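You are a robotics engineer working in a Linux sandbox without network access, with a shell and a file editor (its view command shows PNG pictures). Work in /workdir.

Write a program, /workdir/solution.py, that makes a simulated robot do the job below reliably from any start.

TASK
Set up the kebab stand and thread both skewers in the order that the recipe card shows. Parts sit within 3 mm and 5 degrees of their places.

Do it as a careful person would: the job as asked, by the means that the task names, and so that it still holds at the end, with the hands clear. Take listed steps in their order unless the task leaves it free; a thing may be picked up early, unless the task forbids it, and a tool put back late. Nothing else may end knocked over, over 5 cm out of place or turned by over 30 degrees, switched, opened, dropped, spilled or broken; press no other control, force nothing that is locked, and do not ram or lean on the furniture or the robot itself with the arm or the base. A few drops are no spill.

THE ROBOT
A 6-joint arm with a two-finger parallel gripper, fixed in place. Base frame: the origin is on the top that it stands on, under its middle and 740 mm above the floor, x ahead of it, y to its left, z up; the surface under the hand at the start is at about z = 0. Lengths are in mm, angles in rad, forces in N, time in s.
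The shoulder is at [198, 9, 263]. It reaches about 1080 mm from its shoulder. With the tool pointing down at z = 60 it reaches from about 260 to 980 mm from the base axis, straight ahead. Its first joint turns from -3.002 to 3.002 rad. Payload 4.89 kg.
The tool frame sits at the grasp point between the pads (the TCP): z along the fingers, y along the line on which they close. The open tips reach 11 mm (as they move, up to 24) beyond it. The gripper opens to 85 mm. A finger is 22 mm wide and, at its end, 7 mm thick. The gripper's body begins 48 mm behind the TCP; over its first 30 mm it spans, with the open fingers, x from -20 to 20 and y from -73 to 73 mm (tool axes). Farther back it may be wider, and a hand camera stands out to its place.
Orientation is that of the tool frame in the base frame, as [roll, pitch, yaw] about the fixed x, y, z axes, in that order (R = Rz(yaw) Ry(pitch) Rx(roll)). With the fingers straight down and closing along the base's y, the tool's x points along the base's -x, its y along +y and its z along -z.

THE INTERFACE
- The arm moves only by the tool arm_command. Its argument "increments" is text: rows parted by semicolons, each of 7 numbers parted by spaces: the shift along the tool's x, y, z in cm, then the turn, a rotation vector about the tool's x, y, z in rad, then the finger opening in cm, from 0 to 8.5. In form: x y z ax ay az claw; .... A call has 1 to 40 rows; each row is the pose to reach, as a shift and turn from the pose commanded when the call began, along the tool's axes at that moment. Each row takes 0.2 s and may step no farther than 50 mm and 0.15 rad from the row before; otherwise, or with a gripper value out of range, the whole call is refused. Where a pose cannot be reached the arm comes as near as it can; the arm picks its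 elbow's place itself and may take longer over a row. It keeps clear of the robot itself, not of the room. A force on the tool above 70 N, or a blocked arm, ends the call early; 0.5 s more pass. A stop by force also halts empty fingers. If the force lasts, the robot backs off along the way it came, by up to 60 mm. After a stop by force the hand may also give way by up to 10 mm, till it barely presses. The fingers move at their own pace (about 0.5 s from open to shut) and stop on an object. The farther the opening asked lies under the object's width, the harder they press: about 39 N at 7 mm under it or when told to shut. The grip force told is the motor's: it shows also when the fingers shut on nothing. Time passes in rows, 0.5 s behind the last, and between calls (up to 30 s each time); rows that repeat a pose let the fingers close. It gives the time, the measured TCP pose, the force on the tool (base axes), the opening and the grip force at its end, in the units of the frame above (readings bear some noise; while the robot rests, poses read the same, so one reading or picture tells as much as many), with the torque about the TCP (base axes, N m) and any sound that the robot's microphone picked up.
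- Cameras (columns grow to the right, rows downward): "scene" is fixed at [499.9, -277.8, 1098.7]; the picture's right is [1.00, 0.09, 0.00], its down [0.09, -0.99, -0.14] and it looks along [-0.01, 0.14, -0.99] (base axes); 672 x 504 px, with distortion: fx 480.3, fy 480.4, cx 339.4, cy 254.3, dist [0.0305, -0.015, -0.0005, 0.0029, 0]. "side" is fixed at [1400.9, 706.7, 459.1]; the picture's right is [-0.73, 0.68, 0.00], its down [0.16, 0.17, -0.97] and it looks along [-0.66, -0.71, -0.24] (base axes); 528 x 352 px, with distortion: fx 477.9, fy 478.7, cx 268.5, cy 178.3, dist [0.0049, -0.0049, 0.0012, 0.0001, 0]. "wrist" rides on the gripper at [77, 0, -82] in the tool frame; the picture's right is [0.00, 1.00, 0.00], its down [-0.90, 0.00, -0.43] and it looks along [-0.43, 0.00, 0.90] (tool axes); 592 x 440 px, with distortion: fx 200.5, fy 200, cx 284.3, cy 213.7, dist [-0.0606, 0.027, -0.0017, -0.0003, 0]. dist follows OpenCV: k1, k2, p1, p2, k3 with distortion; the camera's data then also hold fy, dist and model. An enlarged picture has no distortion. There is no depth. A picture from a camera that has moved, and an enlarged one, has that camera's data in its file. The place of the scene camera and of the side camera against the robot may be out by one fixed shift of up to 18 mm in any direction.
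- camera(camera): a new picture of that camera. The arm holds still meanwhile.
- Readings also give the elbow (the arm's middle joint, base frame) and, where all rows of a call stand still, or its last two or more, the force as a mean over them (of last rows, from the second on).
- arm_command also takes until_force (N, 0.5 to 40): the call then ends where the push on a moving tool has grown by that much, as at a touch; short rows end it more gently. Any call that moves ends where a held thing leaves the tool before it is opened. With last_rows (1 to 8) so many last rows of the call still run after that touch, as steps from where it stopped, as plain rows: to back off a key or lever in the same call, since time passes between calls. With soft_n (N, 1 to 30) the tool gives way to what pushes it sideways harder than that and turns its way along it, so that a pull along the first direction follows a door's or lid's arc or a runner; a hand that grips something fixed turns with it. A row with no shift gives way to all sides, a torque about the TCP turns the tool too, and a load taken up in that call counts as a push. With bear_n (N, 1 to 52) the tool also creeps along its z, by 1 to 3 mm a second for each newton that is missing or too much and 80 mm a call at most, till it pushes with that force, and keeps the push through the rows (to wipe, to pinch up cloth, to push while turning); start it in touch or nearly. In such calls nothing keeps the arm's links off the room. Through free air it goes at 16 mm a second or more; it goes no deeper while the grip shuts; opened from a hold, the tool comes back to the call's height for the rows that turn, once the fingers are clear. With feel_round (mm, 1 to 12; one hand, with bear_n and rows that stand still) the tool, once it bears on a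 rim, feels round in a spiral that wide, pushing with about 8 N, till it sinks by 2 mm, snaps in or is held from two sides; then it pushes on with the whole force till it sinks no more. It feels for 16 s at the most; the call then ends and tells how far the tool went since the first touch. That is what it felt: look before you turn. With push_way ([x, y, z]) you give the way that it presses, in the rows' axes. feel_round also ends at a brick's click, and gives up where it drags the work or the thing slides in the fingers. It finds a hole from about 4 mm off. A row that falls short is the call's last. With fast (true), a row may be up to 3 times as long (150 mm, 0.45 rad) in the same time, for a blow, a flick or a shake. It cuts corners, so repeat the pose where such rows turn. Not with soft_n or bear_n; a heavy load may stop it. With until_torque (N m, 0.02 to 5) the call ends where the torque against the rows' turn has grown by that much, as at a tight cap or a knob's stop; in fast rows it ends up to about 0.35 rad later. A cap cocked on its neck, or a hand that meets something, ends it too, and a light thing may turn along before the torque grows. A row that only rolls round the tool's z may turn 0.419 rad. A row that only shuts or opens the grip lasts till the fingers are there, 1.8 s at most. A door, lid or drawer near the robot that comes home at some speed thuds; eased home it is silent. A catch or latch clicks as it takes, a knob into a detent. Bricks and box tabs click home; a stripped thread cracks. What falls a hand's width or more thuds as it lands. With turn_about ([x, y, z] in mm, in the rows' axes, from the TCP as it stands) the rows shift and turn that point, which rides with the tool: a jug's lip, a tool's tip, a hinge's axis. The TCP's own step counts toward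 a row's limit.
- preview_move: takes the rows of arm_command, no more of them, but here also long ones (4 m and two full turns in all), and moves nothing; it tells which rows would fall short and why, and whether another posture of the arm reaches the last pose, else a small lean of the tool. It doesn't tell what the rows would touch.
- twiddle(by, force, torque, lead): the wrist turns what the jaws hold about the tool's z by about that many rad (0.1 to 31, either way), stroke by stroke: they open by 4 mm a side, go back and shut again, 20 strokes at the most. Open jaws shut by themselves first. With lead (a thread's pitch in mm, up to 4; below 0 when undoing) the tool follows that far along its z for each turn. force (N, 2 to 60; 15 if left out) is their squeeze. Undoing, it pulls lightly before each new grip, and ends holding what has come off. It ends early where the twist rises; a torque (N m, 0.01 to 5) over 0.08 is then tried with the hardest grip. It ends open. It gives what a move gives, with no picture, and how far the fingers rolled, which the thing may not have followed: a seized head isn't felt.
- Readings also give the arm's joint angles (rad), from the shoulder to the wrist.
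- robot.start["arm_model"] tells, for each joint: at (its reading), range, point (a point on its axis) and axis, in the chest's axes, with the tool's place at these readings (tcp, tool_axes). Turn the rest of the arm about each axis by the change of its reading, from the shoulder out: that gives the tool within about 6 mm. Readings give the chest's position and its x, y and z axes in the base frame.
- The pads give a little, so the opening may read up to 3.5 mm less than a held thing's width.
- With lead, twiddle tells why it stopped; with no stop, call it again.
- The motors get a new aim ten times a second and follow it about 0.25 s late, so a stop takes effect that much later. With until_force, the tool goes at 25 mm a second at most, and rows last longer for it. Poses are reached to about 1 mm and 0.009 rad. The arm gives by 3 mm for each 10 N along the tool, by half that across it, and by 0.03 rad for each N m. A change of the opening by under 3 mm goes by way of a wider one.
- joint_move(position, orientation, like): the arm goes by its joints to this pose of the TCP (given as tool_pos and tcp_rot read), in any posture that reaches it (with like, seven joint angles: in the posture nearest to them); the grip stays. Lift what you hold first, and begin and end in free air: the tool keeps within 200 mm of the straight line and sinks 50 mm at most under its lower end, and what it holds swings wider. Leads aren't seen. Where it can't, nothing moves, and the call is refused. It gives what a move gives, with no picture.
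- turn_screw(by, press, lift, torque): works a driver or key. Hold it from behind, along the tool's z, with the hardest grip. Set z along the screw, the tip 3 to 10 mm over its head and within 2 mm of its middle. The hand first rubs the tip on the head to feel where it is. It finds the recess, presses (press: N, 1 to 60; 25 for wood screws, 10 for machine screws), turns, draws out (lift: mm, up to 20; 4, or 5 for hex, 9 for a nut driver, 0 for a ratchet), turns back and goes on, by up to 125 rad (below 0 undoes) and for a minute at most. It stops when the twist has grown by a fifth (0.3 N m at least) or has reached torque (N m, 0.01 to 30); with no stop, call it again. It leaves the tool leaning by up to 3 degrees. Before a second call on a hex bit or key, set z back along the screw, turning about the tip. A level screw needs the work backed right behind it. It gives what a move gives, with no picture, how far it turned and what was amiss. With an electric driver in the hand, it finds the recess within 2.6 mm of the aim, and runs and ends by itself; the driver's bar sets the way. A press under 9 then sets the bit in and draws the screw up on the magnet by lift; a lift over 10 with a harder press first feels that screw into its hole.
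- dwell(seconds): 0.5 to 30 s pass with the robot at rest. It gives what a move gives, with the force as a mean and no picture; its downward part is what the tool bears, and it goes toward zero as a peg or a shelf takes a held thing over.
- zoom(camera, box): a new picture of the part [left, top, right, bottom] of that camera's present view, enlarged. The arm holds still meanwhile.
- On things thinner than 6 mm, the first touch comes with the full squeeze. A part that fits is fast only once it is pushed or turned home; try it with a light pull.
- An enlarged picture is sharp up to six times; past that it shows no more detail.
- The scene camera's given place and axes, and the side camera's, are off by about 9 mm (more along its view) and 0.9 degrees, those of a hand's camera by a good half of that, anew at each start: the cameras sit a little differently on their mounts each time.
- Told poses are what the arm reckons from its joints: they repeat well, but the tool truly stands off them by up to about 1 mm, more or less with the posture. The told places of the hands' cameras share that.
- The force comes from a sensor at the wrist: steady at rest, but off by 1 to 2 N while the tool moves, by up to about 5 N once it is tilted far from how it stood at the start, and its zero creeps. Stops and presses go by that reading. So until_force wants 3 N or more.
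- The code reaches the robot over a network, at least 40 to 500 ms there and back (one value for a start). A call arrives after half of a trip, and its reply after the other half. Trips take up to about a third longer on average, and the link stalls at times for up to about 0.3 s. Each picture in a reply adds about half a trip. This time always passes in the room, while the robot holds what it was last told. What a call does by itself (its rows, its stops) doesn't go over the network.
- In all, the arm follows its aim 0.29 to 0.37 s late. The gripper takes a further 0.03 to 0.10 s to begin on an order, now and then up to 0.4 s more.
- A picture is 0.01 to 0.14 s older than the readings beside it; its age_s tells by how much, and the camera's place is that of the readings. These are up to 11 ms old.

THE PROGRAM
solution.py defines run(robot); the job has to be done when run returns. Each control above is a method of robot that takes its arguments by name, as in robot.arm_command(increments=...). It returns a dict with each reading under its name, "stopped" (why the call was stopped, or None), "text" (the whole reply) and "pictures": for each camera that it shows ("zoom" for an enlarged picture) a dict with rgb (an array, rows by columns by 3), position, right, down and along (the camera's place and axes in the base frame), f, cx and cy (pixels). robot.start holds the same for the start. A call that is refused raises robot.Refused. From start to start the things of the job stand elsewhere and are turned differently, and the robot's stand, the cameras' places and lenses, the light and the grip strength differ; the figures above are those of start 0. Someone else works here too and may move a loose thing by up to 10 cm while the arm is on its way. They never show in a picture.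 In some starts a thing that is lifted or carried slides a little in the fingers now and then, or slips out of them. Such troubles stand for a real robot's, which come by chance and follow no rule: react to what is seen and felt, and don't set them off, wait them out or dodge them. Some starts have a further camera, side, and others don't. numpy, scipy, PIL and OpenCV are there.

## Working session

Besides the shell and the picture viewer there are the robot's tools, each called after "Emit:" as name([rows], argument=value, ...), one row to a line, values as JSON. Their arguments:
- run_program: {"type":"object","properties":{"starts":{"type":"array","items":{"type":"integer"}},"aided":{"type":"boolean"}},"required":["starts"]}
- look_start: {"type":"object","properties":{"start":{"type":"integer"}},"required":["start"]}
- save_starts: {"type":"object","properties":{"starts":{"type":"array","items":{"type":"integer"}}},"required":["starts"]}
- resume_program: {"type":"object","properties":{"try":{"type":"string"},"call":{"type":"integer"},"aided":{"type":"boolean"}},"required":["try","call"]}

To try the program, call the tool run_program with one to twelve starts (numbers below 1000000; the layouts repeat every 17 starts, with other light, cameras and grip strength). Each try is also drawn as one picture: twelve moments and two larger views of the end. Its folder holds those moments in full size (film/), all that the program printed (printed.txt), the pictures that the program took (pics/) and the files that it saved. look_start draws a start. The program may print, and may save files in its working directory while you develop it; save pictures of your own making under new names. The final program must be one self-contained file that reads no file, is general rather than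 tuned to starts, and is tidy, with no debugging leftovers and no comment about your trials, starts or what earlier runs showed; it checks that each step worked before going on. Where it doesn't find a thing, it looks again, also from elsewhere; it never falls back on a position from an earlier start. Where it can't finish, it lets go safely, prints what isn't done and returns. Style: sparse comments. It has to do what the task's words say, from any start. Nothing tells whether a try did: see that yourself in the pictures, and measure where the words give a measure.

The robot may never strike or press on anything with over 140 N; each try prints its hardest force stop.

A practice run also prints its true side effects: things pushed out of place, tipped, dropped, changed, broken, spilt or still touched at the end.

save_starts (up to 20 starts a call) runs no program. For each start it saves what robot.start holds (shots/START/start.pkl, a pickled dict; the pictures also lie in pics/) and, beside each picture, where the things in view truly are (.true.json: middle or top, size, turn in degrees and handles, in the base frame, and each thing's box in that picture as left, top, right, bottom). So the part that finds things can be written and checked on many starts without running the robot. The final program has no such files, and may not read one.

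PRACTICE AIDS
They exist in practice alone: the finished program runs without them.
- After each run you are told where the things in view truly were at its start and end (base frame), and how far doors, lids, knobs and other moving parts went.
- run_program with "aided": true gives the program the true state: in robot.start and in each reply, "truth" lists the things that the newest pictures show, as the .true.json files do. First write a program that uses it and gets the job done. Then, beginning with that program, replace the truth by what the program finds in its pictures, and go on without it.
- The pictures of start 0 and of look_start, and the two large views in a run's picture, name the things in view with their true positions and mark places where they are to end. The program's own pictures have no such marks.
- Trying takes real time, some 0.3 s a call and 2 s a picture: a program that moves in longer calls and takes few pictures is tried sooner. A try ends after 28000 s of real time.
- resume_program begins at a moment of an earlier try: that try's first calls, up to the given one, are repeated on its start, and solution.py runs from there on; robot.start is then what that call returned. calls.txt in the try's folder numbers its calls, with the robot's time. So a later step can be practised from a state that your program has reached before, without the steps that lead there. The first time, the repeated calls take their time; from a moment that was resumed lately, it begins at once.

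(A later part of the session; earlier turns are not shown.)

```bash
cd /workdir; cat src/a_geom.py src/b_things.py
```

```text
"""Sets up the kebab stand and threads both skewers in the order of the recipe card.

Lengths are in mm. A pose is a 4 x 4 matrix in the base frame.
"""
import collections
import itertools
import re

import cv2
import numpy as np
from scipy import ndimage
from scipy.optimize import linear_sum_assignment
from scipy.spatial.transform import Rotation

UP = np.array([0.0, 0.0, 1.0])
DEG = np.pi / 180


class Trouble(Exception):
    """A step did not work."""


class NoWay(Trouble):
    """The arm cannot get where it should."""


# ---------------------------------------------------------------- geometry

def unit(v):
    return v / np.maximum(np.linalg.norm(v, axis=-1, keepdims=True), 1e-9)


def shift(x=0.0, y=0.0, z=0.0):
    pose = np.eye(4)
    pose[:3, 3] = x, y, z
    return pose


def turn(x=0.0, y=0.0, z=0.0):
    pose = np.eye(4)
    pose[:3, :3] = Rotation.from_rotvec([x, y, z]).as_matrix()
    return pose


def nudge(step):
    return shift(*step[:3]) @ turn(*step[3:])


def step_between(a, b):
    """The shift and the rotation vector from pose a to pose b, in a's axes."""
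    d = np.linalg.inv(a) @ b
    return np.r_[d[:3, 3], Rotation.from_matrix(d[:3, :3]).as_rotvec()]


def apart(a, b):
    step = step_between(a, b)
    return np.linalg.norm(step[:3]), np.linalg.norm(step[3:])


def close(a, b, mm, rad=np.pi):
    far, turned = apart(a, b)
    return far < mm and turned <= rad


def line(a, b, mm=8.0, rad=0.05):
    step = step_between(a, b)
    count = int(max(np.linalg.norm(step[:3]) / mm, np.linalg.norm(step[3:]) / rad)) + 1
    return np.array([a @ nudge(step * k / count) for k in range(1, count + 1)])


def apply(pose, points):
    return np.asarray(points, float) @ np.swapaxes(pose[..., :3, :3], -1, -2) + pose[..., None, :3, 3]


def along_axis(centre, axis):
    """A pose whose z is the axis and whose y is level."""
    axis = unit(np.asarray(axis, float))
    y = unit(np.cross(UP, axis)) if abs(axis[2]) < 0.99999 else np.array([0.0, 1.0, 0.0])
    pose = shift(*centre)
    pose[:3, :3] = np.column_stack([np.cross(y, axis), y, axis])
    return pose


def levelled(pose, z=0.0):
    return shift(*pose[:2, 3], z) @ turn(z=np.arctan2(pose[1, 0], pose[0, 0]))


def lean(pose):
    return np.arccos(np.clip(pose[2, 2], -1, 1))


def ring(radius, z, count=40, x=0.0, y=0.0):
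    a = np.arange(count) * 2 * np.pi / count
    return np.column_stack([x + radius * np.cos(a), y + radius * np.sin(a), np.full(count, float(z))])


def grid(xs, ys, zs):
    return np.array(list(itertools.product(xs, ys, zs)), float)


class Solid:
    """A box or a drum with rounded edges; with two sides of no length it is a rod."""

    def __init__(self, pose, half, radius=0.0, drum=False):
        self.inverse, self.half, self.radius, self.drum = np.linalg.inv(pose), np.array(half, float), radius, drum
        self.top = pose[2, 3] + np.abs(pose[2, :3]) @ self.half + radius

    def distance(self, points):
        local = np.abs(points @ self.inverse[:3, :3].T + self.inverse[:3, 3])
        if self.drum:
            local[..., 0], local[..., 1] = np.hypot(local[..., 0], local[..., 1]), 0
        over = local - self.half
        outside = np.maximum(over, 0)
        return np.sqrt(np.einsum('...i,...i', outside, outside)) + np.minimum(over.max(-1), 0) - self.radius

    def hides(self, points, eye):
        start, end = apply(self.inverse, points), apply(self.inverse, [eye])
        half = self.half + self.radius
        crossings = (np.array([[-half], [half]]) - start) / (end - start + 1e-9)
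        return np.maximum(crossings.min(0).max(1), 0.01) < np.minimum(crossings.max(0).min(1), 1)


def rod_distance(points, a, b):
    d = b - a
    t = np.clip(((points - a) * d).sum(-1) / (d * d).sum(-1), 0, 1)
    return np.linalg.norm(points - a - t[..., None] * d, axis=-1)


# ---------------------------------------------------------------- the robot's shape

DOWN = turn(np.pi)
PLATE = Solid(shift(6, -42, 83), (136, 170, 17))
MAST = [Solid(shift(-89, -171, 430), (0, 0, 330), 42), Solid(shift(-89, -171, 885), (0, 0, 45), 105)]
MAST_SWING = -2.4
COLUMN = [Solid(shift(60, 0, 200), (0, 0, 75), 76), Solid(shift(0, 0, -40), (0, 0, 60), 115)]


def finger_reach(width):
    """How far the fingertips reach beyond the TCP at this opening."""
    return np.sqrt(57.15 ** 2 - (width / 2 - 5.1) ** 2) - 32.7


def hand_balls(width):
    """The hand as balls (x, y, z, radius) in the tool frame."""
    tip, gap = finger_reach(width), width / 2
    finger = [(x, gap + y, tip, 0) for x in (-11, 0, 11) for y in (0, 7)]
    finger += [(x, gap + 4.5, tip - z, 4.5) for x in (-6.5, 0, 6.5) for z in (6, 13)]
    finger += [(x, gap + 7, tip - z, 7) for x in (-4.5, 4.5) for z in (21, 32)]
    finger += [(0, gap + 17, tip - 50, 17), (0, gap / 2 + 35, tip - 75, 21), (0, 52, tip - 100, 22), (0, 20, -70, 22)]
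    finger = np.array(finger, float)
    body = [(0, 0, -69, 21), (0, 0, -105, 42), (0, 0, -140, 44), (-45, 0, -83, 24), (-45, 0, -103, 24),
            (82, 0, -90, 25), (55, 0, -106, 13)]
    return np.vstack([finger, finger * [1, -1, 1, 1], body])


def hand_solids(pose, width):
    """The parts of the hand that hide things from its camera."""
    tip, gap = finger_reach(width), width / 2
    solids = [Solid(pose @ shift(0, 0, -85), (22, 75, 38))]
    for side in (1, -1):
        solids += [Solid(pose @ shift(0, side * (gap + 4), tip - 19), (11.5, 4.5, 19.5)),
                   Solid(pose @ shift(0, side * (gap + 11), tip - 32), (9, 5, 22)),
                   Solid(pose @ shift(0, side * (gap + 24), tip - 70), (18, 24, 25))]
    return solids


class Kinematics:
    """The arm in its elbow-up posture, solved in closed form."""

    def __init__(self, start):
        model = start['arm_model']
        real = [i for i, axis in enumerate(model['axis']) if any(axis)]
        point, axis, limit = (np.array(model[key], float)[real] for key in ('point', 'axis', 'range'))
        self.shoulder = np.array(start['chest position']) + point[0]
        self.upper, self.fore = (np.linalg.norm(np.cross(point[i + 1] - point[i], axis[1])) for i in (1, 2))
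        self.offset = (point[4] - point[0]) @ axis[1]
        self.wrist = (point[4] - point[5]) @ axis[4]
        self.hand = (np.array(model['tcp']) - point[4]) @ axis[5]
        self.low = np.maximum(limit[:, 0] + 0.04, [-9, -1.0, 0.25, -9, 0.3, -9])
        self.high = np.minimum(limit[:, 1] - 0.04, [9, 9, 2.72, 9, np.pi - 0.3, 9])

    @staticmethod
    def _plane(swing):
        out = np.column_stack([np.cos(swing), np.sin(swing), 0 * swing])
        return out, np.cross(UP, out)

    def joints(self, poses):
        """Joint angles for each pose; not numbers where it is out of reach."""
        poses = np.reshape(poses, (-1, 4, 4))
        x, z = poses[:, :3, 0], poses[:, :3, 2]
        centre = poses[:, :3, 3] - self.hand * z - self.shoulder
        with np.errstate(invalid='ignore'):
            swing = np.arctan2(centre[:, 1], centre[:, 0]) - np.arcsin(self.offset / np.hypot(*centre[:, :2].T))
            swing = (swing + np.pi) % (2 * np.pi) - np.pi
            out, side = self._plane(swing)
            link = unit(np.cross(z, side))
            end = centre - self.wrist * link
            far, high = (end * out).sum(1), end[:, 2]
            bend = np.arccos((far ** 2 + high ** 2 - self.upper ** 2 - self.fore ** 2) / (2 * self.upper * self.fore))
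            lift = np.arctan2(far, high) - np.arctan2(self.fore * np.sin(bend), self.upper + self.fore * np.cos(bend))
            return np.column_stack([swing, lift, bend, lift + bend - np.arctan2(-link[:, 2], (link * out).sum(1)),
                                    np.arccos((z * side).sum(1)),
                                    np.arctan2(-(x * np.cross(z, link)).sum(1), -(x * link).sum(1))])

    def forward(self, q):
        """The tool's poses, and the elbow, the forearm's end and the axes out, side and link."""
        out, side = self._plane(q[:, 0])
        sin, cos = (lambda a: np.sin(a)[:, None]), (lambda a: np.cos(a)[:, None])
        elbow = self.shoulder + self.upper * (sin(q[:, 1]) * out + cos(q[:, 1]) * UP)
        end = elbow + self.fore * (sin(q[:, 1] + q[:, 2]) * out + cos(q[:, 1] + q[:, 2]) * UP)
        pitch = q[:, 1] + q[:, 2] - q[:, 3]
        link = cos(pitch) * out - sin(pitch) * UP
        z = np.cross(side, link) * sin(q[:, 4]) + side * cos(q[:, 4])
        x = -link * cos(q[:, 5]) - np.cross(z, link) * sin(q[:, 5])
        poses = np.tile(np.eye(4), (len(q), 1, 1))
        poses[:, :3] = np.stack([x, np.cross(z, x), z, end + self.offset * side + self.wrist * link + self.hand * z], -1)
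        return poses, (elbow, end, out, side, link)

    def arm_balls(self, q):
        """The tool's poses, and balls that cover the links; the wrist's come last."""
        poses, (elbow, end, _, side, link) = self.forward(q)
        corner = end + self.offset * side
        balls = [(self.shoulder + t * (elbow - self.shoulder) + 138 * side, 56) for t in (0.25, 0.4, 0.55, 0.7, 0.85)]
        balls += [(elbow + t * side, 66) for t in (-5, 50, 105, 155)]
        balls += [(elbow + t * (end - elbow) + 7 * side, 44) for t in np.linspace(0.15, 0.9, 9)]
        balls += [(end + t * side, 48) for t in (-25, 20, 75)]
        balls += [(corner + t * link, 48) for t in (-25, 30, self.wrist)]
        balls += [(corner + self.wrist * link + t * poses[:, :3, 2], 46) for t in (-25, 35, 70)]
        return poses, np.stack([c for c, _ in balls], 1), np.array([r for _, r in balls], float)

    def self_gap(self, q, arm, hand):
        """The least distance between parts of the robot; arm and hand are (centres, radii)."""
        _, (elbow, end, out, side, link) = self.forward(q)
        centres, radii = np.concatenate([arm[0], hand[0]], 1), np.r_[arm[1], hand[1]]
        gaps = [solid.distance(centres) - radii for solid in MAST + [PLATE]]
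        centres, radii = centres[:, len(arm[1]) - 9:], radii[len(arm[1]) - 9:]
        gaps += [solid.distance(centres) - radii for solid in COLUMN]
        elbow, end, side = elbow[:, None], end[:, None], side[:, None]
        gaps.append(rod_distance(centres, self.shoulder - 5 * side, self.shoulder + 160 * side) - radii - 80)
        gaps.append(rod_distance(centres, self.shoulder + 138 * side, elbow + 138 * side) - radii - 58)
        gaps.append(rod_distance(hand[0], elbow + 7 * side, end + 7 * side) - hand[1] - 45)
        gap = np.min([g.min(1) for g in gaps], 0)
        ahead = ((end[:, 0] + self.wrist * link - self.shoulder) * out).sum(1)
        inside = np.all((q > self.low) & (q < self.high), 1) & (ahead > 60)
        return np.where(inside, gap, -100.0)


# ---------------------------------------------------------------- the things

# Width, height and radius of the edges.
FOODS = {'potato': (39, 28, 12), 'shallot': (35, 24, 6), 'zucchini': (40, 20, 1), 'tomato': (32, 27, 12)}
SOCKETS, SOCKET_TOP, STAND_TOP, HOLDER_TOP, BOARD_TOP = (-50, 50), 36.0, 12.0, 26.0, 10.0
FOOT, DISC, TIP = 21.0, 3.0, 122.0
CARD_FACE = shift(0, -3, 10.5) @ turn(59 * DEG)
FLAT = ('stand', 'trough', 'holder', 'board')

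# A piece of food has its origin in its middle, a skewer under its disc, the card under its front edge
# and any other thing under its middle. The last solid of the card is the wall behind it.
SOLIDS = {
    'stand': [(shift(z=6), (100, 50, 6), 0)] + [(shift(x, 0, 24), (10, 10, 12), 0, True) for x in SOCKETS],
    'trough': [(shift(z=8.5), (90, 29, 8.5), 0)],
    'holder': [(shift(z=13), (75, 25, 13), 0)],
    'board': [(shift(z=5), (140, 85, 5), 0)],
    'skewer': [(shift(z=(TIP - FOOT) / 2), (0, 0, (TIP + FOOT) / 2 - 3), 3), (shift(z=1.5), (13, 13, 1.5), 0, True)],
    'card': [(CARD_FACE @ shift(0, 149, -3), (212, 151, 6), 0), (CARD_FACE @ shift(0, 130, -80), (175, 130, 80), 0),
             (shift(0, 695, 0), (3000, 500, 3000), 0)],
    **{kind: [(np.eye(4), np.array([width, width, height]) / 2 - edge, edge, True)] for kind, (width, height, edge) in FOODS.items()},
}
BALLS = {
    'trough': [(*p, 8.5) for p in grid(np.linspace(-84, 84, 9), (-23, 0, 23), (8.5,))],
    'skewer': [(0, 0, z, 4) for z in np.linspace(4 - FOOT, TIP - 4, 12)] + [(0, 0, 2, 13)],
    **{kind: [(0, 0, 0, size[0] / 2)] for kind, size in FOODS.items()},
}


class Thing:
    """The doubt tells by how much the pose may be off; the seat is where it sits on the stand, once it does."""

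    def __init__(self, kind, pose, doubt=0.0):
        self.kind, self.pose, self.doubt, self.seat = kind, pose, doubt, None

    @property
    def place(self):
        return self.pose[:3, 3]

    def solids(self):
        return [Solid(self.pose @ pose, *shape) for pose, *shape in SOLIDS[self.kind]]
```

```bash
cd /workdir; cat src/c_arm.py src/d_grips.py
```

```text
# ---------------------------------------------------------------- moving

LEVER = np.array([750.0, 750.0, 600.0, 350.0, 300.0, 120.0])
MARGIN, CRUISE = 20.0, 30.0


class Arm:
    """Moves the robot along paths that keep clear of itself and of the known things."""

    def __init__(self, robot, things):
        self.robot, self.things, self.kin = robot, things, Kinematics(robot.start)
        self.random = np.random.default_rng(0)
        self.opening, self.load, self.hold = 85.0, None, None
        self.barred, self.shunned = [], []
        self._read(robot.start)

    def _read(self, reply):
        self.pose = shift(*reply['tool_pos'])
        self.pose[:3, :3] = Rotation.from_euler('xyz', reply['tcp_rot']).as_matrix()
        self.q = np.delete(reply['joint angles'], 2)
        self.width, self.squeeze = reply['gripper_width'], reply['grip_force']
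        if self.load:
            self.load.pose = self.pose @ self.hold

    def solids(self):
        _, centres, radii = self.kin.arm_balls(self.q[None])
        links = [Solid(shift(*centre), (0, 0, 0), 0.8 * radius) for centre, radius in zip(centres[0], radii)]
        return hand_solids(self.pose, self.width) + links + MAST + COLUMN + [PLATE]

    def gauge(self, opening, load=None, skip=(), floor=0.0):
        """A function of joint angles: the gaps to the robot itself and to the room."""
        balls = hand_balls(opening)
        if load:
            extra = np.array(BALLS[load[0]], float)
            balls = np.vstack([balls, np.column_stack([apply(load[1], extra[:, :3]), extra[:, 3]])])
        solids = [solid for thing in self.things if thing is not self.load and thing not in skip
                  for solid in thing.solids()]

        def gaps(q):
            valid = np.isfinite(q).all(1)
            q = np.nan_to_num(q)
            poses, centres, radii = self.kin.arm_balls(q)
            hand = apply(poses, balls[:, :3])
            own = self.kin.self_gap(q, (centres, radii), (hand, balls[:, 3]))
            for bar in self.barred:
                own = np.minimum(own, np.linalg.norm((q - bar) * LEVER, axis=1) - 40)
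            centres, radii = np.concatenate([centres, hand], 1), np.r_[radii, balls[:, 3]]
            low = centres[..., 2] - radii
            room, radii = low - floor, np.broadcast_to(radii, low.shape)
            for solid in solids:
                near = low < solid.top + 50
                room[near] = np.minimum(room[near], solid.distance(centres[near]) - radii[near])
            return np.where(valid, own, -100), room.min(1)
        return gaps

    def _transit_gap(self):
        gaps = self.gauge(self.width, self.load and (self.load.kind, self.hold), floor=CRUISE)

        def gap(q):
            own, room = gaps(q)
            return np.minimum(own + MARGIN - 4, room)
        return gap

    @staticmethod
    def _between(a, b, mm=14.0):
        return np.linspace(a, b, int(np.linalg.norm((b - a) * LEVER) / mm) + 2)

    def route(self, goal, effort):
        """Joint angles from here to the goal, as the corners of a free path."""
        ends = np.vstack([self.q, self.kin.joints(goal)])
        gap = self._transit_gap()
        at_ends = gap(ends)
        if at_ends[1] < -CRUISE:
            raise NoWay('the arm cannot get there')

        def advance(a, b):
            """The farthest free point from a toward b, and whether it is b."""
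            q = self._between(a, b)
            away = np.linalg.norm((q[:, None] - ends) * LEVER, axis=2)
            bad = np.flatnonzero(gap(q) < np.minimum(MARGIN, (at_ends - 2 + 0.08 * away).min(1)))
            return (b, True) if not len(bad) else (q[max(bad[0] - 2, 0)], False)

        def raised(pose, level):
            return self.kin.joints(shift(z=max(level - pose[2, 3], 0)) @ pose)[0]

        paths = ([ends[0], raised(self.pose, level), raised(goal, level), ends[1]] for level in (0, 130, 210, 280, 380))
        path = next((p for p in paths if np.isfinite(p).all() and all(advance(a, b)[1] for a, b in zip(p, p[1:]))), None)
        if path is None:
            path = self._grow(ends, advance, effort)
        for _ in range(15 * (len(path) > 4) * len(path)):
            i, j = sorted(self.random.choice(len(path) - 1, 2))
            a, b = (path[k] + self.random.random() * (path[k + 1] - path[k]) for k in (i, j))
            if i < j and advance(a, b)[1]:
                path = path[:i + 1] + [a, b] + path[j + 1:]
        return path

    def _grow(self, ends, advance, effort):
        """Grows a random tree from either end until the two meet."""
        trees = [([end], [0]) for end in ends]
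        low, high = np.maximum(self.kin.low, -3.0), np.minimum(self.kin.high, 3.5)
        low[0], high[0] = max(low[0], ends[:, 0].min() - 0.6), min(high[0], ends[:, 0].max() + 0.6)
        for step in range(effort):
            aim = self.random.uniform(low, high)
            if self.random.random() < 0.6:
                aim = np.where(self.random.random(6) < 0.5, aim, ends[self.random.integers(2)])
            for k in (step % 2, 1 - step % 2):
                nodes, parents = trees[k]
                far = np.linalg.norm((np.array(nodes) - aim) * LEVER, axis=1)
                i, meeting = int(far.argmin()), k != step % 2
                if not meeting:
                    aim = nodes[i] + (aim - nodes[i]) * min(1.0, 350 / max(far[i], 1))
                aim, whole = advance(nodes[i], aim)
                if np.array_equal(aim, nodes[i]) and not whole:
                    break
                nodes.append(aim)
                parents.append(i)
                if meeting and whole:
                    halves = []
                    for nodes, parents in trees:
                        chain = [len(nodes) - 1]
                        while chain[-1]:
                            chain.append(parents[chain[-1]])
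                        halves.append([nodes[i] for i in chain])
                    return halves[0][::-1] + halves[1][1:]
        raise NoWay('no free path')

    def _rows(self, poses):
        rows = [np.r_[step_between(self.pose, pose) * [0.1, 0.1, 0.1, 1, 1, 1], self.opening / 10] for pose in poses]
        return '; '.join(' '.join(f'{value:.4f}' for value in row) for row in rows)

    def _allowed(self, poses):
        """Asks the controller where the path passes close to the robot itself."""
        q = self.kin.joints(poses)
        if self.gauge(self.width)(q)[0].min() > 25:
            return True
        short = re.search(r'fall short\D*(\d+)', self.robot.preview_move(increments=self._rows(poses))['text'])
        if short:
            self.barred.append(np.nan_to_num(q[int(short.group(1)) - 1]))
        return not short

    def _send(self, poses, **guard):
        """Runs the rows; tells whether a force ended them."""
        reply = self.robot.arm_command(increments=self._rows(poses), **guard)
        self._read(reply)
        if self.load and reply['stopped'] and 'left' in reply['stopped']:
            if not self.holding():
                raise Trouble('it slipped from the fingers')
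            return self._send(poses[int(np.argmin([apart(self.pose, pose)[0] for pose in poses])):], **guard)
        return bool(reply['stopped'])

    def travel(self, goal, effort=4000):
        for _ in range(6):
            path = self.route(goal, effort)
            q = np.vstack([self._between(a, b, 3.0) for a, b in zip(path, path[1:])])
            poses = self.kin.forward(q)[0]
            pace = np.clip(1.2 * self._transit_gap()(q), 14, 42)
            time = np.max([np.linalg.norm(np.diff(poses[:, :3, 3], axis=0), axis=1) / pace[1:],
                           np.linalg.norm(np.diff(poses[:, :3, :3], axis=0), axis=(1, 2)) / 0.17,
                           np.abs(np.diff(q, axis=0)).max(1) / 0.16], 0).cumsum()
            rows = poses[1:][np.searchsorted(time, np.linspace(0, time[-1], int(time[-1]) + 2)[1:])]
            rows[-1] = goal
            for part in np.array_split(rows, (len(rows) - 1) // 40 + 1):
                if not self._allowed(part):
                    break
                if self._send(part):
                    raise Trouble('the arm met something on its way')
                if apart(self.pose, part[-1])[0] > 10:
                    break
            else:
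                return
        raise NoWay('the arm cannot get there')

    def slide(self, goal, mm=20.0, force=None):
        """Goes straight; tells whether it touched something on the way."""
        rows = line(self.pose, goal, max(mm, apart(self.pose, goal)[0] / 38), 0.1)
        if not self._allowed(rows):
            raise NoWay('the arm would meet itself')
        return self._send(rows, **({'until_force': force} if force else {}))

    def feel_round(self, mm):
        """Presses down in a small spiral until the held thing finds its way in."""
        self._send([self.pose] * 4, bear_n=8, feel_round=mm, push_way=list(-self.pose[2, :3]))

    def grip(self, opening):
        self.opening = float(np.clip(opening, 0, 85))
        self._send([self.pose] * 2)

    def pinch(self, width, force):
        """Shuts the fingers little by little until they press with this force."""
        for opening in np.arange(width - 4.5, width - 11, -1.5):
            self.grip(opening)
            if self.squeeze >= force:
                return

    def holding(self):
        self._read(self.robot.dwell(seconds=1.0))
        return self.squeeze > 1 and self.width > 2


# ---------------------------------------------------------------- choosing a grip

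HOVER = 70.0
WIDTH = {'trough': 58.0, 'skewer': 5.0, **{kind: float(size[0]) for kind, size in FOODS.items()}}
Stance = collections.namedtuple('Stance', 'cost pose opening')


def holds(kind):
    """The ways to hold a thing, the best first: (cost, the thing's pose in the tool frame)."""
    if kind == 'trough':
        ways = [(abs(tilt) / 15 + abs(x) / 12, (x, 0, 4 + 11 * np.sin(abs(tilt) * DEG)), tilt, finger_reach(57))
                for tilt in (0, 12, -12, 24, -24, 36, -36, 48, -48) for x in (0, 20, -20, 40, -40)]
    elif kind == 'skewer':
        ways = [(abs(tilt) / 15 + 2 * (tilt > 10) + (depth > 12) + (z > 90), (0, 0, z), tilt, depth)
                for tilt in (0, 10, -12, -24, -36, -48, -60, -72, -84) for z, depth in ((80, 8), (98, 8), (80, 20))]
    else:
        ways = [(abs(tilt) / 12 + (depth - 12) / 5, (0, 0, min(abs(tilt), 60) / 14), tilt, depth)
                for tilt in (0, 15, -15, 30, 45, 60, 75, 90) for depth in (12, 15, 18)]
    ways = [(cost, np.linalg.inv(shift(*at) @ DOWN @ turn(y=tilt * DEG) @ shift(z=-depth)))
            for cost, at, tilt, depth in ways]
    return sorted(ways, key=lambda way: way[0])


def stance(arm, kind, place, hold, rise, next_to=None):
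    """The best tool pose that holds a thing at this place and can rise from it.

    With next_to, the joint angles at the thing's goal, the thing is yet to be taken there.
    """
    taking, near = next_to is not None, arm.q if next_to is None else next_to
    spins = np.arange(0, 360, 180 if kind == 'trough' else 10) * DEG
    poses = np.array([place @ turn(z=spin) for spin in spins]) @ np.linalg.inv(hold)
    q = arm.kin.joints(np.array([shift(z=z) @ poses for z in np.linspace(0, rise, 5)]))
    flat = [thing for thing in arm.things if thing.kind in FLAT]
    itself = [thing for thing in arm.things if thing.kind == kind and close(thing.pose, place, 5)]

    def least(opening, **options):
        return [gap.reshape(5, -1).min(0) for gap in arm.gauge(opening, **options)(q)]

    def way(other):
        return np.linalg.norm((q[-len(spins):] - other) * LEVER, axis=1)

    travel = (way(near) + way(arm.q) * taking) / 400 + 8 * sum(way(shunned) < 150 for shunned in arm.shunned)
    travel += 8 * ((q[-len(spins):, 0] < MAST_SWING) != (near[0] < MAST_SWING))
    best, shut = Stance(np.inf, None, None), least(WIDTH[kind], skip=itself)[1]
    for extra, surcharge in ((24, 0), (14, 1), (8, 4)) if taking else ((12, 0),):
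        opening = WIDTH[kind] + extra
        own, room = least(opening, skip=flat, floor=-50)
        cost = travel + surcharge + np.maximum(min(14, extra / 2) - room, 0) / 2.5 + np.maximum(22 - own, 0) / 8
        if taking:
            cost += np.maximum(18 - least(opening, skip=flat + itself, floor=-50)[1], 0) / 6
        free = (own > 0) & (room > 2.5) & (np.minimum(shut, least(opening, skip=itself)[1]) > 1.2)
        k = int(np.where(free, cost, np.inf).argmin())
        if free[k] and cost[k] < best.cost:
            best = Stance(cost[k], poses[k], opening)
    return best


def choose_grip(arm, thing, goal, rise):
    """The stance for taking a thing that suits its goal as well."""
    best = Stance(np.inf, None, None)
    flips = [np.eye(4)] + [turn(np.pi)] * int(thing.kind in FOODS and lean(thing.pose) > 60 * DEG)
    least = (np.linalg.norm(goal[:3, 3] - thing.place) + np.linalg.norm(arm.pose[:3, 3] - thing.place)) / 500
    for cost, hold in holds(thing.kind):
        if cost + least + 1 > best.cost:
            break
        there = stance(arm, thing.kind, goal, hold, rise)
        for flip in flips * int(there.cost < np.inf):
            here = stance(arm, thing.kind, thing.pose @ flip, hold, HOVER, arm.kin.joints(there.pose)[0])
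            if cost + here.cost + there.cost < best.cost:
                best = here._replace(cost=cost + here.cost + there.cost)
    return best
```

```bash
cd /workdir; cat src/e_view.py src/f_fit.py src/g_find.py
```

```text
# ---------------------------------------------------------------- pictures

def camera_pose(picture):
    pose = shift(*picture['position'])
    axes = np.column_stack([picture['right'], picture['down'], picture['along']])
    pose[:3, :3] = Rotation.from_matrix(axes).as_matrix()
    return pose


def sample(image, pixels):
    flat = pixels.reshape(-1, 2).astype(np.float32)
    flat = np.resize(flat, (len(flat) // 1000 + 1, 1000, 2))
    values = cv2.remap(image, flat, None, cv2.INTER_LINEAR, borderMode=cv2.BORDER_REPLICATE)
    return values.reshape(-1, *image.shape[2:])[:pixels.size // 2].reshape(*pixels.shape[:-1], *image.shape[2:])


class View:
    """A picture without distortion, as log green, log red/green and log blue/green."""

    def __init__(self, picture, correction, in_the_way):
        rgb = np.asarray(picture['rgb'], np.float32)
        self.f, self.centre = picture['f'], np.array([picture['cx'], picture['cy']])
        self.size = np.array(rgb.shape[1::-1])
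        self.covered = np.ones(rgb.shape[:2], np.float32)
        if 'dist' in picture:
            lens = np.array([[self.f, 0, picture['cx']], [0, picture['fy'], picture['cy']], [0, 0, 1]])
            ideal = np.array([[self.f, 0, picture['cx']], [0, self.f, picture['cy']], [0, 0, 1]])
            maps = cv2.initUndistortRectifyMap(lens, np.array(picture['dist'], float), None, ideal,
                                               rgb.shape[1::-1], cv2.CV_32FC1)
            rgb = cv2.remap(rgb, *maps, cv2.INTER_LINEAR, borderMode=cv2.BORDER_REPLICATE)
            self.covered = cv2.remap(self.covered, *maps, cv2.INTER_NEAREST)
        self.covered[[0, 1, -2, -1]] = self.covered[:, [0, 1, -2, -1]] = 0
        red, green, blue = np.log(cv2.GaussianBlur(rgb, (0, 0), 0.8) + 6).transpose(2, 0, 1)
        self.colour = np.dstack([green, red - green, blue - green])
        self.told = camera_pose(picture)
        self.pose = self.told @ correction
        self.in_the_way = in_the_way

    def project(self, points, pose=None):
        pose = self.pose if pose is None else pose
        local = (np.asarray(points, float) - pose[:3, 3]) @ pose[:3, :3]
        return self.centre + self.f * local[..., :2] / np.maximum(local[..., 2:], 1.0)

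    def shows(self, points, solids=()):
        shown = sample(self.covered, self.project(points)) > 0.99
        for solid in [*self.in_the_way, *solids]:
            shown &= ~solid.hides(points, self.pose[:3, 3])
        return shown


# ---------------------------------------------------------------- measuring by edges

def block(x, y, low, high, radius):
    ball = radius * unit(grid(*[(-1, -0.4, 0.4, 1)] * 3))
    corners = grid((radius - x, x - radius), (radius - y, y - radius), (low + radius, high - radius))
    return (corners[:, None] + ball).reshape(-1, 3)


def food_outline(profile, bore, face):
    top = profile[-1][1]
    parts = [Outline(np.vstack([ring(r, side * z) for r, z in profile for side in (1, -1)]), 60)]
    parts += [Outline(ring(bore, side * top), 24, side, True) for side in (1, -1)]
    return parts + [Outline(ring(face, side * top), 48, side) for side in (1, -1) if face]


# The hull of some points; it may lie on the upper or lower face, and may be the rim of a dark hole.
Outline = collections.namedtuple('Outline', 'points samples face hole', defaults=(0, False))
OUTLINES = {
    'stand': [Outline(block(100.2, 50.2, 0, STAND_TOP, 4), 150)] + [Outline(ring(4.2, SOCKET_TOP, x=x), 16, 1, True) for x in SOCKETS],
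    'trough': [Outline(block(90, 29, 0, 17, 0.5), 80)] + [Outline(ring(11, 3.5, x=x), 40) for x in SOCKETS]
              + [Outline(grid((wall - 90, 90 - wall), (wall - 29, 29 - wall), (17,)), 60) for wall in (0, 3)],
    'holder': [Outline(block(75, 25, 0, HOLDER_TOP, 4), 100)],
    'board': [Outline(block(140, 85, 0, BOARD_TOP, 3), 100)],
    'card': [Outline(apply(CARD_FACE, grid((-210, 210), (0, 297), (0,))), 150)],
    'skewer': [Outline(np.vstack([ring(13, 0), ring(13, DISC)]), 48), Outline(np.vstack([ring(2.5, 5), ring(2.5, TIP - 8)]), 48)],
    'potato': food_outline([(19.7, 0), (19, 4), (16.7, 8), (12.6, 11.5), (8, 13.5), (4, 14)], 3.9, 0),
    'shallot': food_outline([(17.6, 0), (17, 4), (15.5, 8), (12.2, 12)], 4.15, 12.2),
    'zucchini': food_outline([(20, 0), (20, 8), (19, 10)], 4.15, 18.7),
    'tomato': food_outline([(15.75, 0), (15, 4), (12.8, 8), (8.8, 11.6), (4.5, 13.3)], 3.6, 0),
}


def outline(view, kind, pose, others):
    """The points of a thing's outlines that the view shows, their normals in the picture, and which ring a hole."""
    eye = apply(np.linalg.inv(pose), [view.pose[:3, 3]])[0]
    points, normals, holes = [], [], []
    for cloud, count, face, hole in OUTLINES[kind]:
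        if face and face * unit(eye - cloud.mean(0))[2] < 0.2:
            continue
        pixels = view.project(apply(pose, cloud))
        loop = cv2.convexHull(pixels.astype(np.float32), returnPoints=False)[:, 0]
        loop = np.r_[loop, loop[0]]
        sides = np.diff(pixels[loop], axis=0)
        way = np.r_[0, np.linalg.norm(sides, axis=1).cumsum()]
        stops = (np.arange(count) + 0.5) * way[-1] / count
        points.append(np.column_stack([np.interp(stops, way, values) for values in cloud[loop].T]))
        normals.append(unit(sides[np.searchsorted(way, stops) - 1][:, ::-1] * [1, -1]))
        holes += [hole] * count
    shown = view.shows(apply(pose, np.vstack(points)), others)
    return np.vstack(points)[shown], np.vstack(normals)[shown], np.array(holes)[shown]


def edges(view, pixels, normals, holes, reach):
    """The strongest edges along each normal: their offsets in pixels, and strengths from 0 to 1."""
    steps = np.arange(-int(reach) - 3, int(reach) + 4)
    along = pixels[:, None] + steps[:, None] * normals[:, None]
    across = np.array([-2, 0, 2])[:, None, None, None] * (normals[:, None, ::-1] * [1, -1])
    change = ndimage.gaussian_filter1d(sample(view.colour, along + across).mean(0), 0.9, axis=1, order=1)
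    size = np.linalg.norm(change * [1, 2.5, 2.5], axis=2) * ((change @ [1, 0.7, 0] > 0) | ~holes[:, None])
    before, here, after = size[:, 1:-3], size[:, 2:-2], size[:, 3:-1]
    offsets = steps[2:-2] + 0.5 * np.clip((after - before) / np.maximum(2 * here - before - after, 1e-6), -1, 1)
    peaks = here * ((here >= before) & (here > after))
    best = np.argsort(-peaks, axis=1)[:, :6]
    peaks = np.take_along_axis(peaks, best, 1) ** 2
    return np.take_along_axis(offsets, best, 1), peaks / (peaks + 0.04 ** 2) * (peaks / (peaks[:, :1] + 1e-9)) ** 0.15


def slopes(view, pose, points, normals):
    """How far each point moves along its normal with a step of the thing, and of the camera."""
    relative = np.linalg.inv(view.pose) @ pose
    local = apply(relative, points)
    push = np.column_stack([normals, -(normals * local[:, :2]).sum(1) / local[:, 2]]) * view.f / local[:, 2:]
    own = push @ relative[:3, :3]
    return np.hstack([own, np.cross(points, own)]), -np.hstack([push, np.cross(local, push)])


class Fit:
    """Lays a thing's outlines on the edges of a picture.

    The doubt tells how far the pose may be off, along and about the axes of the pivot. The score is the
    share of the outlines that lies on edges.
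    """

    def __init__(self, view, kind, pose, doubt, others=(), pivot=None):
        self.view, self.pose, self.score, self.count = view, pose, 0.0, 0
        pivot = pose if pivot is None else pivot
        local, doubt, gone = np.linalg.inv(pivot) @ pose, np.array(doubt, float), np.zeros(6)
        guesses = np.random.default_rng(0).normal(size=(400, 6)) * (np.arange(400) > 0)[:, None]
        grain = max(0.6, 0.2 * view.f / np.linalg.norm(pose[:3, 3] - view.pose[:3, 3]))
        for spread in (1.0, 0.3, 0.1, 0.03):
            points, normals, holes = outline(view, kind, self.pose, others)
            if len(points) < 16:
                self.score = 0.0
                return
            pixels = view.project(apply(self.pose, points))
            slope = slopes(view, pivot, apply(local, points), normals)[0] * doubt
            reach = min(2.5 * spread * np.linalg.norm(slope, axis=1).mean(), 70) + 4 * grain
            offsets, strengths = edges(view, pixels, normals, holes, reach)

            def nearness(steps, slack):
                return strengths * np.exp(-0.5 * ((offsets - (steps @ slope.T)[..., None]) / slack) ** 2)

            tries = spread * guesses[:len(guesses) if spread > 0.2 else 1]
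            step = tries[np.argmax(nearness(tries, reach / 7).max(2).mean(1) - 0.01 * ((tries + gone) ** 2).sum(1))]
            for slack in np.geomspace(max(reach / 7, 1.5 * grain), max(reach / 20, 1.5 * grain), 8):
                shares = nearness(step, slack)
                shares /= shares.sum(1, keepdims=True) + 0.15
                weighted = slope.T * 0.15 / grain ** 2
                step = np.linalg.solve(weighted * shares.sum(1) @ slope + np.eye(6),
                                       weighted @ (shares * offsets).sum(1) - gone)
            gone += step
            pivot = pivot @ nudge(step * doubt)
            self.pose = pivot @ local
            self.score, self.count = nearness(step, 2 * grain).max(1).mean(), len(points)
            self.points, self.normals, self.weights = points, normals, shares.sum(1)
            self.pixels = pixels + normals * ((shares * offsets).sum(1) / (self.weights + 1e-9))[:, None]

    @property
    def evidence(self):
        return (self.score - 0.2) * self.count


def fit_about(view, kind, pose, doubt, others, pivot):
    """The best of several fits that begin a little apart."""
    moves = [pivot @ nudge(step) @ np.linalg.inv(pivot) for step in np.vstack([np.diag(doubt), -np.diag(doubt)])
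             if np.abs(step * [1, 1, 1, 60, 60, 60]).max() > 1]
    fits = [Fit(view, kind, move @ pose, doubt, others, move @ pivot) for move in [np.eye(4), *moves]]
    return max(fits, key=lambda fit: fit.score + 0.03 * (fit is fits[0]))


def hollow(view, kind, poses):
    """How well the near mouth of a piece's bore shows as a dark spot, for each pose."""
    facing = (unit(view.pose[:3, 3] - poses[:, :3, 3]) * poses[:, :3, 2]).sum(1)
    poses = np.where(facing[:, None, None] > 0, poses, poses @ turn(np.pi))
    rings = np.vstack([ring(r, FOODS[kind][1] / 2 - 0.5, 12) for r in (1.5, 2.8, 5.5, 6.5)])
    light = (sample(view.colour, view.project(apply(poses, rings))) @ [1, 0.7, 0]).reshape(-1, 2, 2, 12).mean(2)
    return np.tanh((light[:, 1] - light[:, 0]) / 0.2).mean(1) * np.clip(5 * np.abs(facing) - 1.5, 0, 1)


def fit_piece(view, kind, pose, doubt, others, pivot):
    """Fits a piece of food: near the given pose, unless another way of lying fits clearly better."""
    first = Fit(view, kind, pose, doubt, others, pivot)
    moved = shift(*(first.pose - pose)[:3, 3])

    def tilted(tilts, step):
        return np.array([moved @ pose @ turn(z=side) @ turn(tilt * DEG) for tilt in tilts
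                         for side in np.arange(0, 2 * np.pi, step * DEG / np.sin(tilt * DEG))])

    fine = tilted(range(2, 91, 4), 4)
    starts = [fine[hollow(view, kind, fine).argmax()], *tilted((25, 50, 70, 85), 28)]
    fits = [first] + [Fit(view, kind, start, (2, min(doubt[1], 2), 4, 0.1, 0.1, 0.1), others, moved @ pivot)
                      for start in starts]
    merits = [fit.evidence + 18 * (fit is first) for fit in fits] + 25 * hollow(view, kind, np.array([fit.pose for fit in fits]))
    return fits[merits.argmax()]


def hand_eye(fits):
    """The thing's pose and the correction of the camera's mount that suit all fits, and the worst miss in pixels."""
    doubt = np.array([30, 30, 0.7, 0.002, 0.002, 0.3, 6, 6, 12, 0.012, 0.012, 0.012])
    gone, start = np.zeros(12), levelled(fits[0].pose)
    for slack in (20, 5, 2, 1, 1, 1):
        pose, correction = start @ nudge(gone[:6] * doubt[:6]), nudge(gone[6:] * doubt[6:])
        normal, pull, worst = np.eye(12), -gone, 0.0
        for fit in fits:
            fit.view.pose = fit.view.told @ correction
            miss = ((fit.pixels - fit.view.project(apply(pose, fit.points))) * fit.normals).sum(1)
            slope = np.hstack(slopes(fit.view, pose, fit.points, fit.normals)) * doubt
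            weighted = slope.T * 0.2 * fit.weights / (1 + (miss / slack) ** 2)
            normal, pull = normal + weighted @ slope, pull + weighted @ miss
            worst = max(worst, np.average(np.abs(miss), weights=fit.weights))
        gone = gone + np.linalg.solve(normal, pull)
    return pose, correction, worst


# ---------------------------------------------------------------- finding by colour

# Ranges of log green, log red/green and log blue/green, less those of the table.
COLOURS = {
    'table': ((-1.0, 0.45), (-0.09, 0.06), (-0.07, 0.15)),
    'iron': ((-2.5, -0.25), (-0.28, -0.09), (0.14, 0.42)),
    'steel': ((-0.4, 1.5), (-0.27, -0.11), (0.15, 0.42)),
    'grey': ((-1.5, 1.5), (-0.28, -0.07), (0.11, 0.42)),
    'paper': ((-1.5, 1.2), (-0.23, -0.09), (0.14, 0.36)),
    'white': ((0.1, 1.2), (-0.21, -0.1), (0.17, 0.34)),
    'holder': ((-1.1, 0.4), (-0.02, 0.18), (-0.4, -0.05)),
    'potato': ((-1.0, 0.7), (-0.05, 0.16), (-0.45, -0.08)),
    'shallot': ((-1.6, 1.0), (-0.115, 0.5), (0.22, 0.8)),
    'zucchini': ((-1.8, 1.2), (-0.9, -0.11), (-0.9, 0.11)),
    'tomato': ((-2.2, 0.8), (0.25, 1.6), (-0.5, 0.3)),
}


def sides(x, y, z):
    return ([grid(np.linspace(-0.8 * x, 0.8 * x, 7), (end,), (z,)) for end in (-y, y)]
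            + [grid((end,), np.linspace(-0.7 * y, 0.7 * y, 5), (z,)) for end in (-x, x)])


def slab(colour, x, y, z, margin, share=0.9):
    inside = np.vstack(sides(x - margin, y - margin, z) + sides(x / 2, y / 2, z))
    outside = sides(x + 2 * margin, y + 2 * margin, z / 2)
    return ([(colour, inside[end * inside[:, 0] >= 0], share) for end in (1, -1)]
            + [('not ' + colour, side, 0.8) for side in outside] + [('ground', np.vstack(outside), 0.6)])


def on_card(xs, ys):
    return apply(CARD_FACE, grid(xs, ys, (0,)))


# For each kind: the search's step, the turns to try, and which colour what share of some points should show.
PATTERNS = {
    'board': (12, range(0, 180, 5), slab('white', 140, 85, BOARD_TOP, 12)),
    'card': (16, range(0, 360, 5), [
        *[('paper', on_card(end * np.linspace(20, 195, 6), (16, 35)), 0.9) for end in (1, -1)],
        *[('paper', on_card((end * 150, end * 195), np.linspace(20, 260, 7)), 0.85) for end in (1, -1)],
        *[('ground', grid(end * np.linspace(20, 200, 5), (-20,), (0,)), 0.7) for end in (1, -1)],
        *[('ground', grid((end * 232, end * 250), (-10, 10, 30), (0,)), 0.75) for end in (1, -1)],
        ('print', on_card(np.linspace(-170, 170, 6), np.linspace(40, 200, 4)), 0.7)]),
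    'stand': (10, range(0, 180, 6), slab('iron', 100, 50, STAND_TOP, 10)),
    'holder': (4, range(0, 180, 5), [('holder', grid((-62, -15, 0, 15, 62), (-16, 0, 16), (0,)) + HOLDER_TOP * UP, 0.5)]
               + [('grey', ring(7, HOLDER_TOP + DISC, 8, x), 0.85) for x in (-40, 40)]
               + [('not grey', ring(19, HOLDER_TOP, 12, x), 0.8) for x in (-40, 40)]),
    'trough': (7, range(0, 180, 5), slab('steel', 90, 29, 11, 8, 0.85)),
    'skewer': (3, (0,), [('grey', np.vstack([ring(5, DISC, 6), ring(9, DISC, 10)]), 0.8), ('holder', ring(19, 0, 16), 0.65)]),
    **{kind: (4, (0,), [(kind, np.vstack([ring(0.17 * size[0], 3, 6), ring(0.36 * size[0], 3, 12)]), 0.85),
                        ('not ' + kind, ring(0.5 * size[0] + 11, 0, 16), 0.85), ('ground', ring(45, -12, 16), 0.55)])
       for kind, size in FOODS.items()},
}
LEVEL = {'skewer': HOLDER_TOP, **{kind: size[1] / 2 for kind, size in FOODS.items()}}


def table_colour(view, middle):
    points = middle + grid(np.arange(-350, 350, 10), np.arange(-350, 350, 10), (0,))
    colours = sample(view.colour, view.project(points[view.shows(points)]))
    colours = colours[colours[:, 1] - colours[:, 2] > np.percentile(colours[:, 1] - colours[:, 2], 60)]
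    colour = np.median(colours, 0)
    for spread in (0.1, 0.05):
        colour = np.median(colours[np.linalg.norm(colours[:, 1:] - colour[1:], axis=1) < spread], 0)
    return colour


def likeness(colour, name):
    low, high = np.array(COLOURS[name]).T
    return np.clip(0.5 + (np.minimum(colour - low, high - colour) / [0.2, 0.05, 0.05]).min(-1), 0, 1)


def has_colour(view, table, kind, pose):
    """The share of a piece's middle that shows its colour."""
    across = along_axis(pose[:3, 3], view.pose[:3, 3] - pose[:3, 3])
    points = apply(across, np.vstack([ring(r, 0, 16) for r in (6, 9, 12)]))
    return likeness(sample(view.colour, view.project(points)) - table, kind).mean()


class Search:
    """Looks for the things' patterns of colour in one view, taken at half its size."""

    def __init__(self, view, table):
        self.view, self.eye = view, view.pose[:3, 3]
        pixels = np.dstack(np.meshgrid(*[np.arange(1, n, 2) for n in view.size]))
        self.colour = sample(view.colour, pixels) - table
        self.rays = unit(np.dstack([(pixels - view.centre) / view.f, np.ones(pixels.shape[:2])])) @ view.pose[:3, :3].T
        self.far = (self.eye + 2000 * self.rays).reshape(-1, 3)
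        self.open = view.shows(self.far).reshape(pixels.shape[:2])
        self.covers = {}

    def account_for(self, thing):
        """Keeps a large thing that is known from being taken for another."""
        covered = thing.solids()[0].hides(self.far, self.eye).reshape(self.open.shape)
        self.covers[thing.kind] = ndimage.binary_dilation(covered, iterations=2)

    def layer(self, name):
        if name.startswith('not '):
            return 1 - self.layer(name[4:])
        if name == 'ground':
            return np.max([likeness(self.colour, 'table'), *self.covers.values()], 0)
        if name == 'print':
            return np.minimum((ndimage.grey_closing(self.colour[..., 0], 9) - ndimage.minimum_filter(self.colour[..., 0], 9)) / 0.4, 1)
        layer = likeness(self.colour, name)
        for kind in {'card', {'steel': 'board', 'paper': 'board', 'potato': 'holder'}.get(name)} & set(self.covers):
            layer[self.covers[kind]] = 0
        return layer

    def find(self, kind, reach):
        """Places that match, the best first: (score, pose)."""
        step, turns, groups = PATTERNS[kind]
        level = LEVEL.get(kind, 0.0)
        layers = {name: cv2.merge([np.pad(layer * self.open, 1).astype(np.float32) for layer in (self.layer(name), 1.0)])
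                  for name in {group[0] for group in groups}}
        rays = self.rays[(layers[groups[0][0]][1:-1, 1:-1, 0] > 0.6) & (self.rays[..., 2] < -0.4)]
        far = (level + groups[0][1][:, 2].min() - self.eye[2]) / rays[:, 2]
        places = np.unique(np.round((self.eye[:2] + far[:, None] * rays[:, :2])[far < reach] / step), axis=0) * step
        places = np.column_stack([places, np.full(len(places), level)])
        scores = np.ones((len(turns), len(places)))
        for score, angle in zip(scores, turns):
            if kind == 'card':
                score *= unit(self.eye - places) @ (turn(z=angle * DEG) @ CARD_FACE)[:3, 2] > 0.15
            for name, points, share in sorted(groups, key=lambda group: len(group[1])):
                alive = score > 0.2
                pixels = self.view.project(places[alive, None] + apply(turn(z=angle * DEG), points))
                shown, known = sample(layers[name], pixels / 2 + 0.5).mean(1).T
                lack = np.maximum(share * known - shown, 0) / 0.3
                score[alive] *= np.exp(-lack * (1 + lack) / 2) * (0.7 + 0.27 * known + 0.03 * shown)
        found, best = [], scores.max(0, initial=0)
        while best.max(initial=0) > 0.2 and len(found) < 4:
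            k = best.argmax()
            near = np.linalg.norm(places - places[k], axis=1)
            top = (near < 3 * step) & (best > 0.98 * best[k])
            found.append((best[k], shift(*places[top].mean(0)) @ turn(z=turns[scores[:, k].argmax()] * DEG)))
            best[near < 7 * step] = 0
        return found
```

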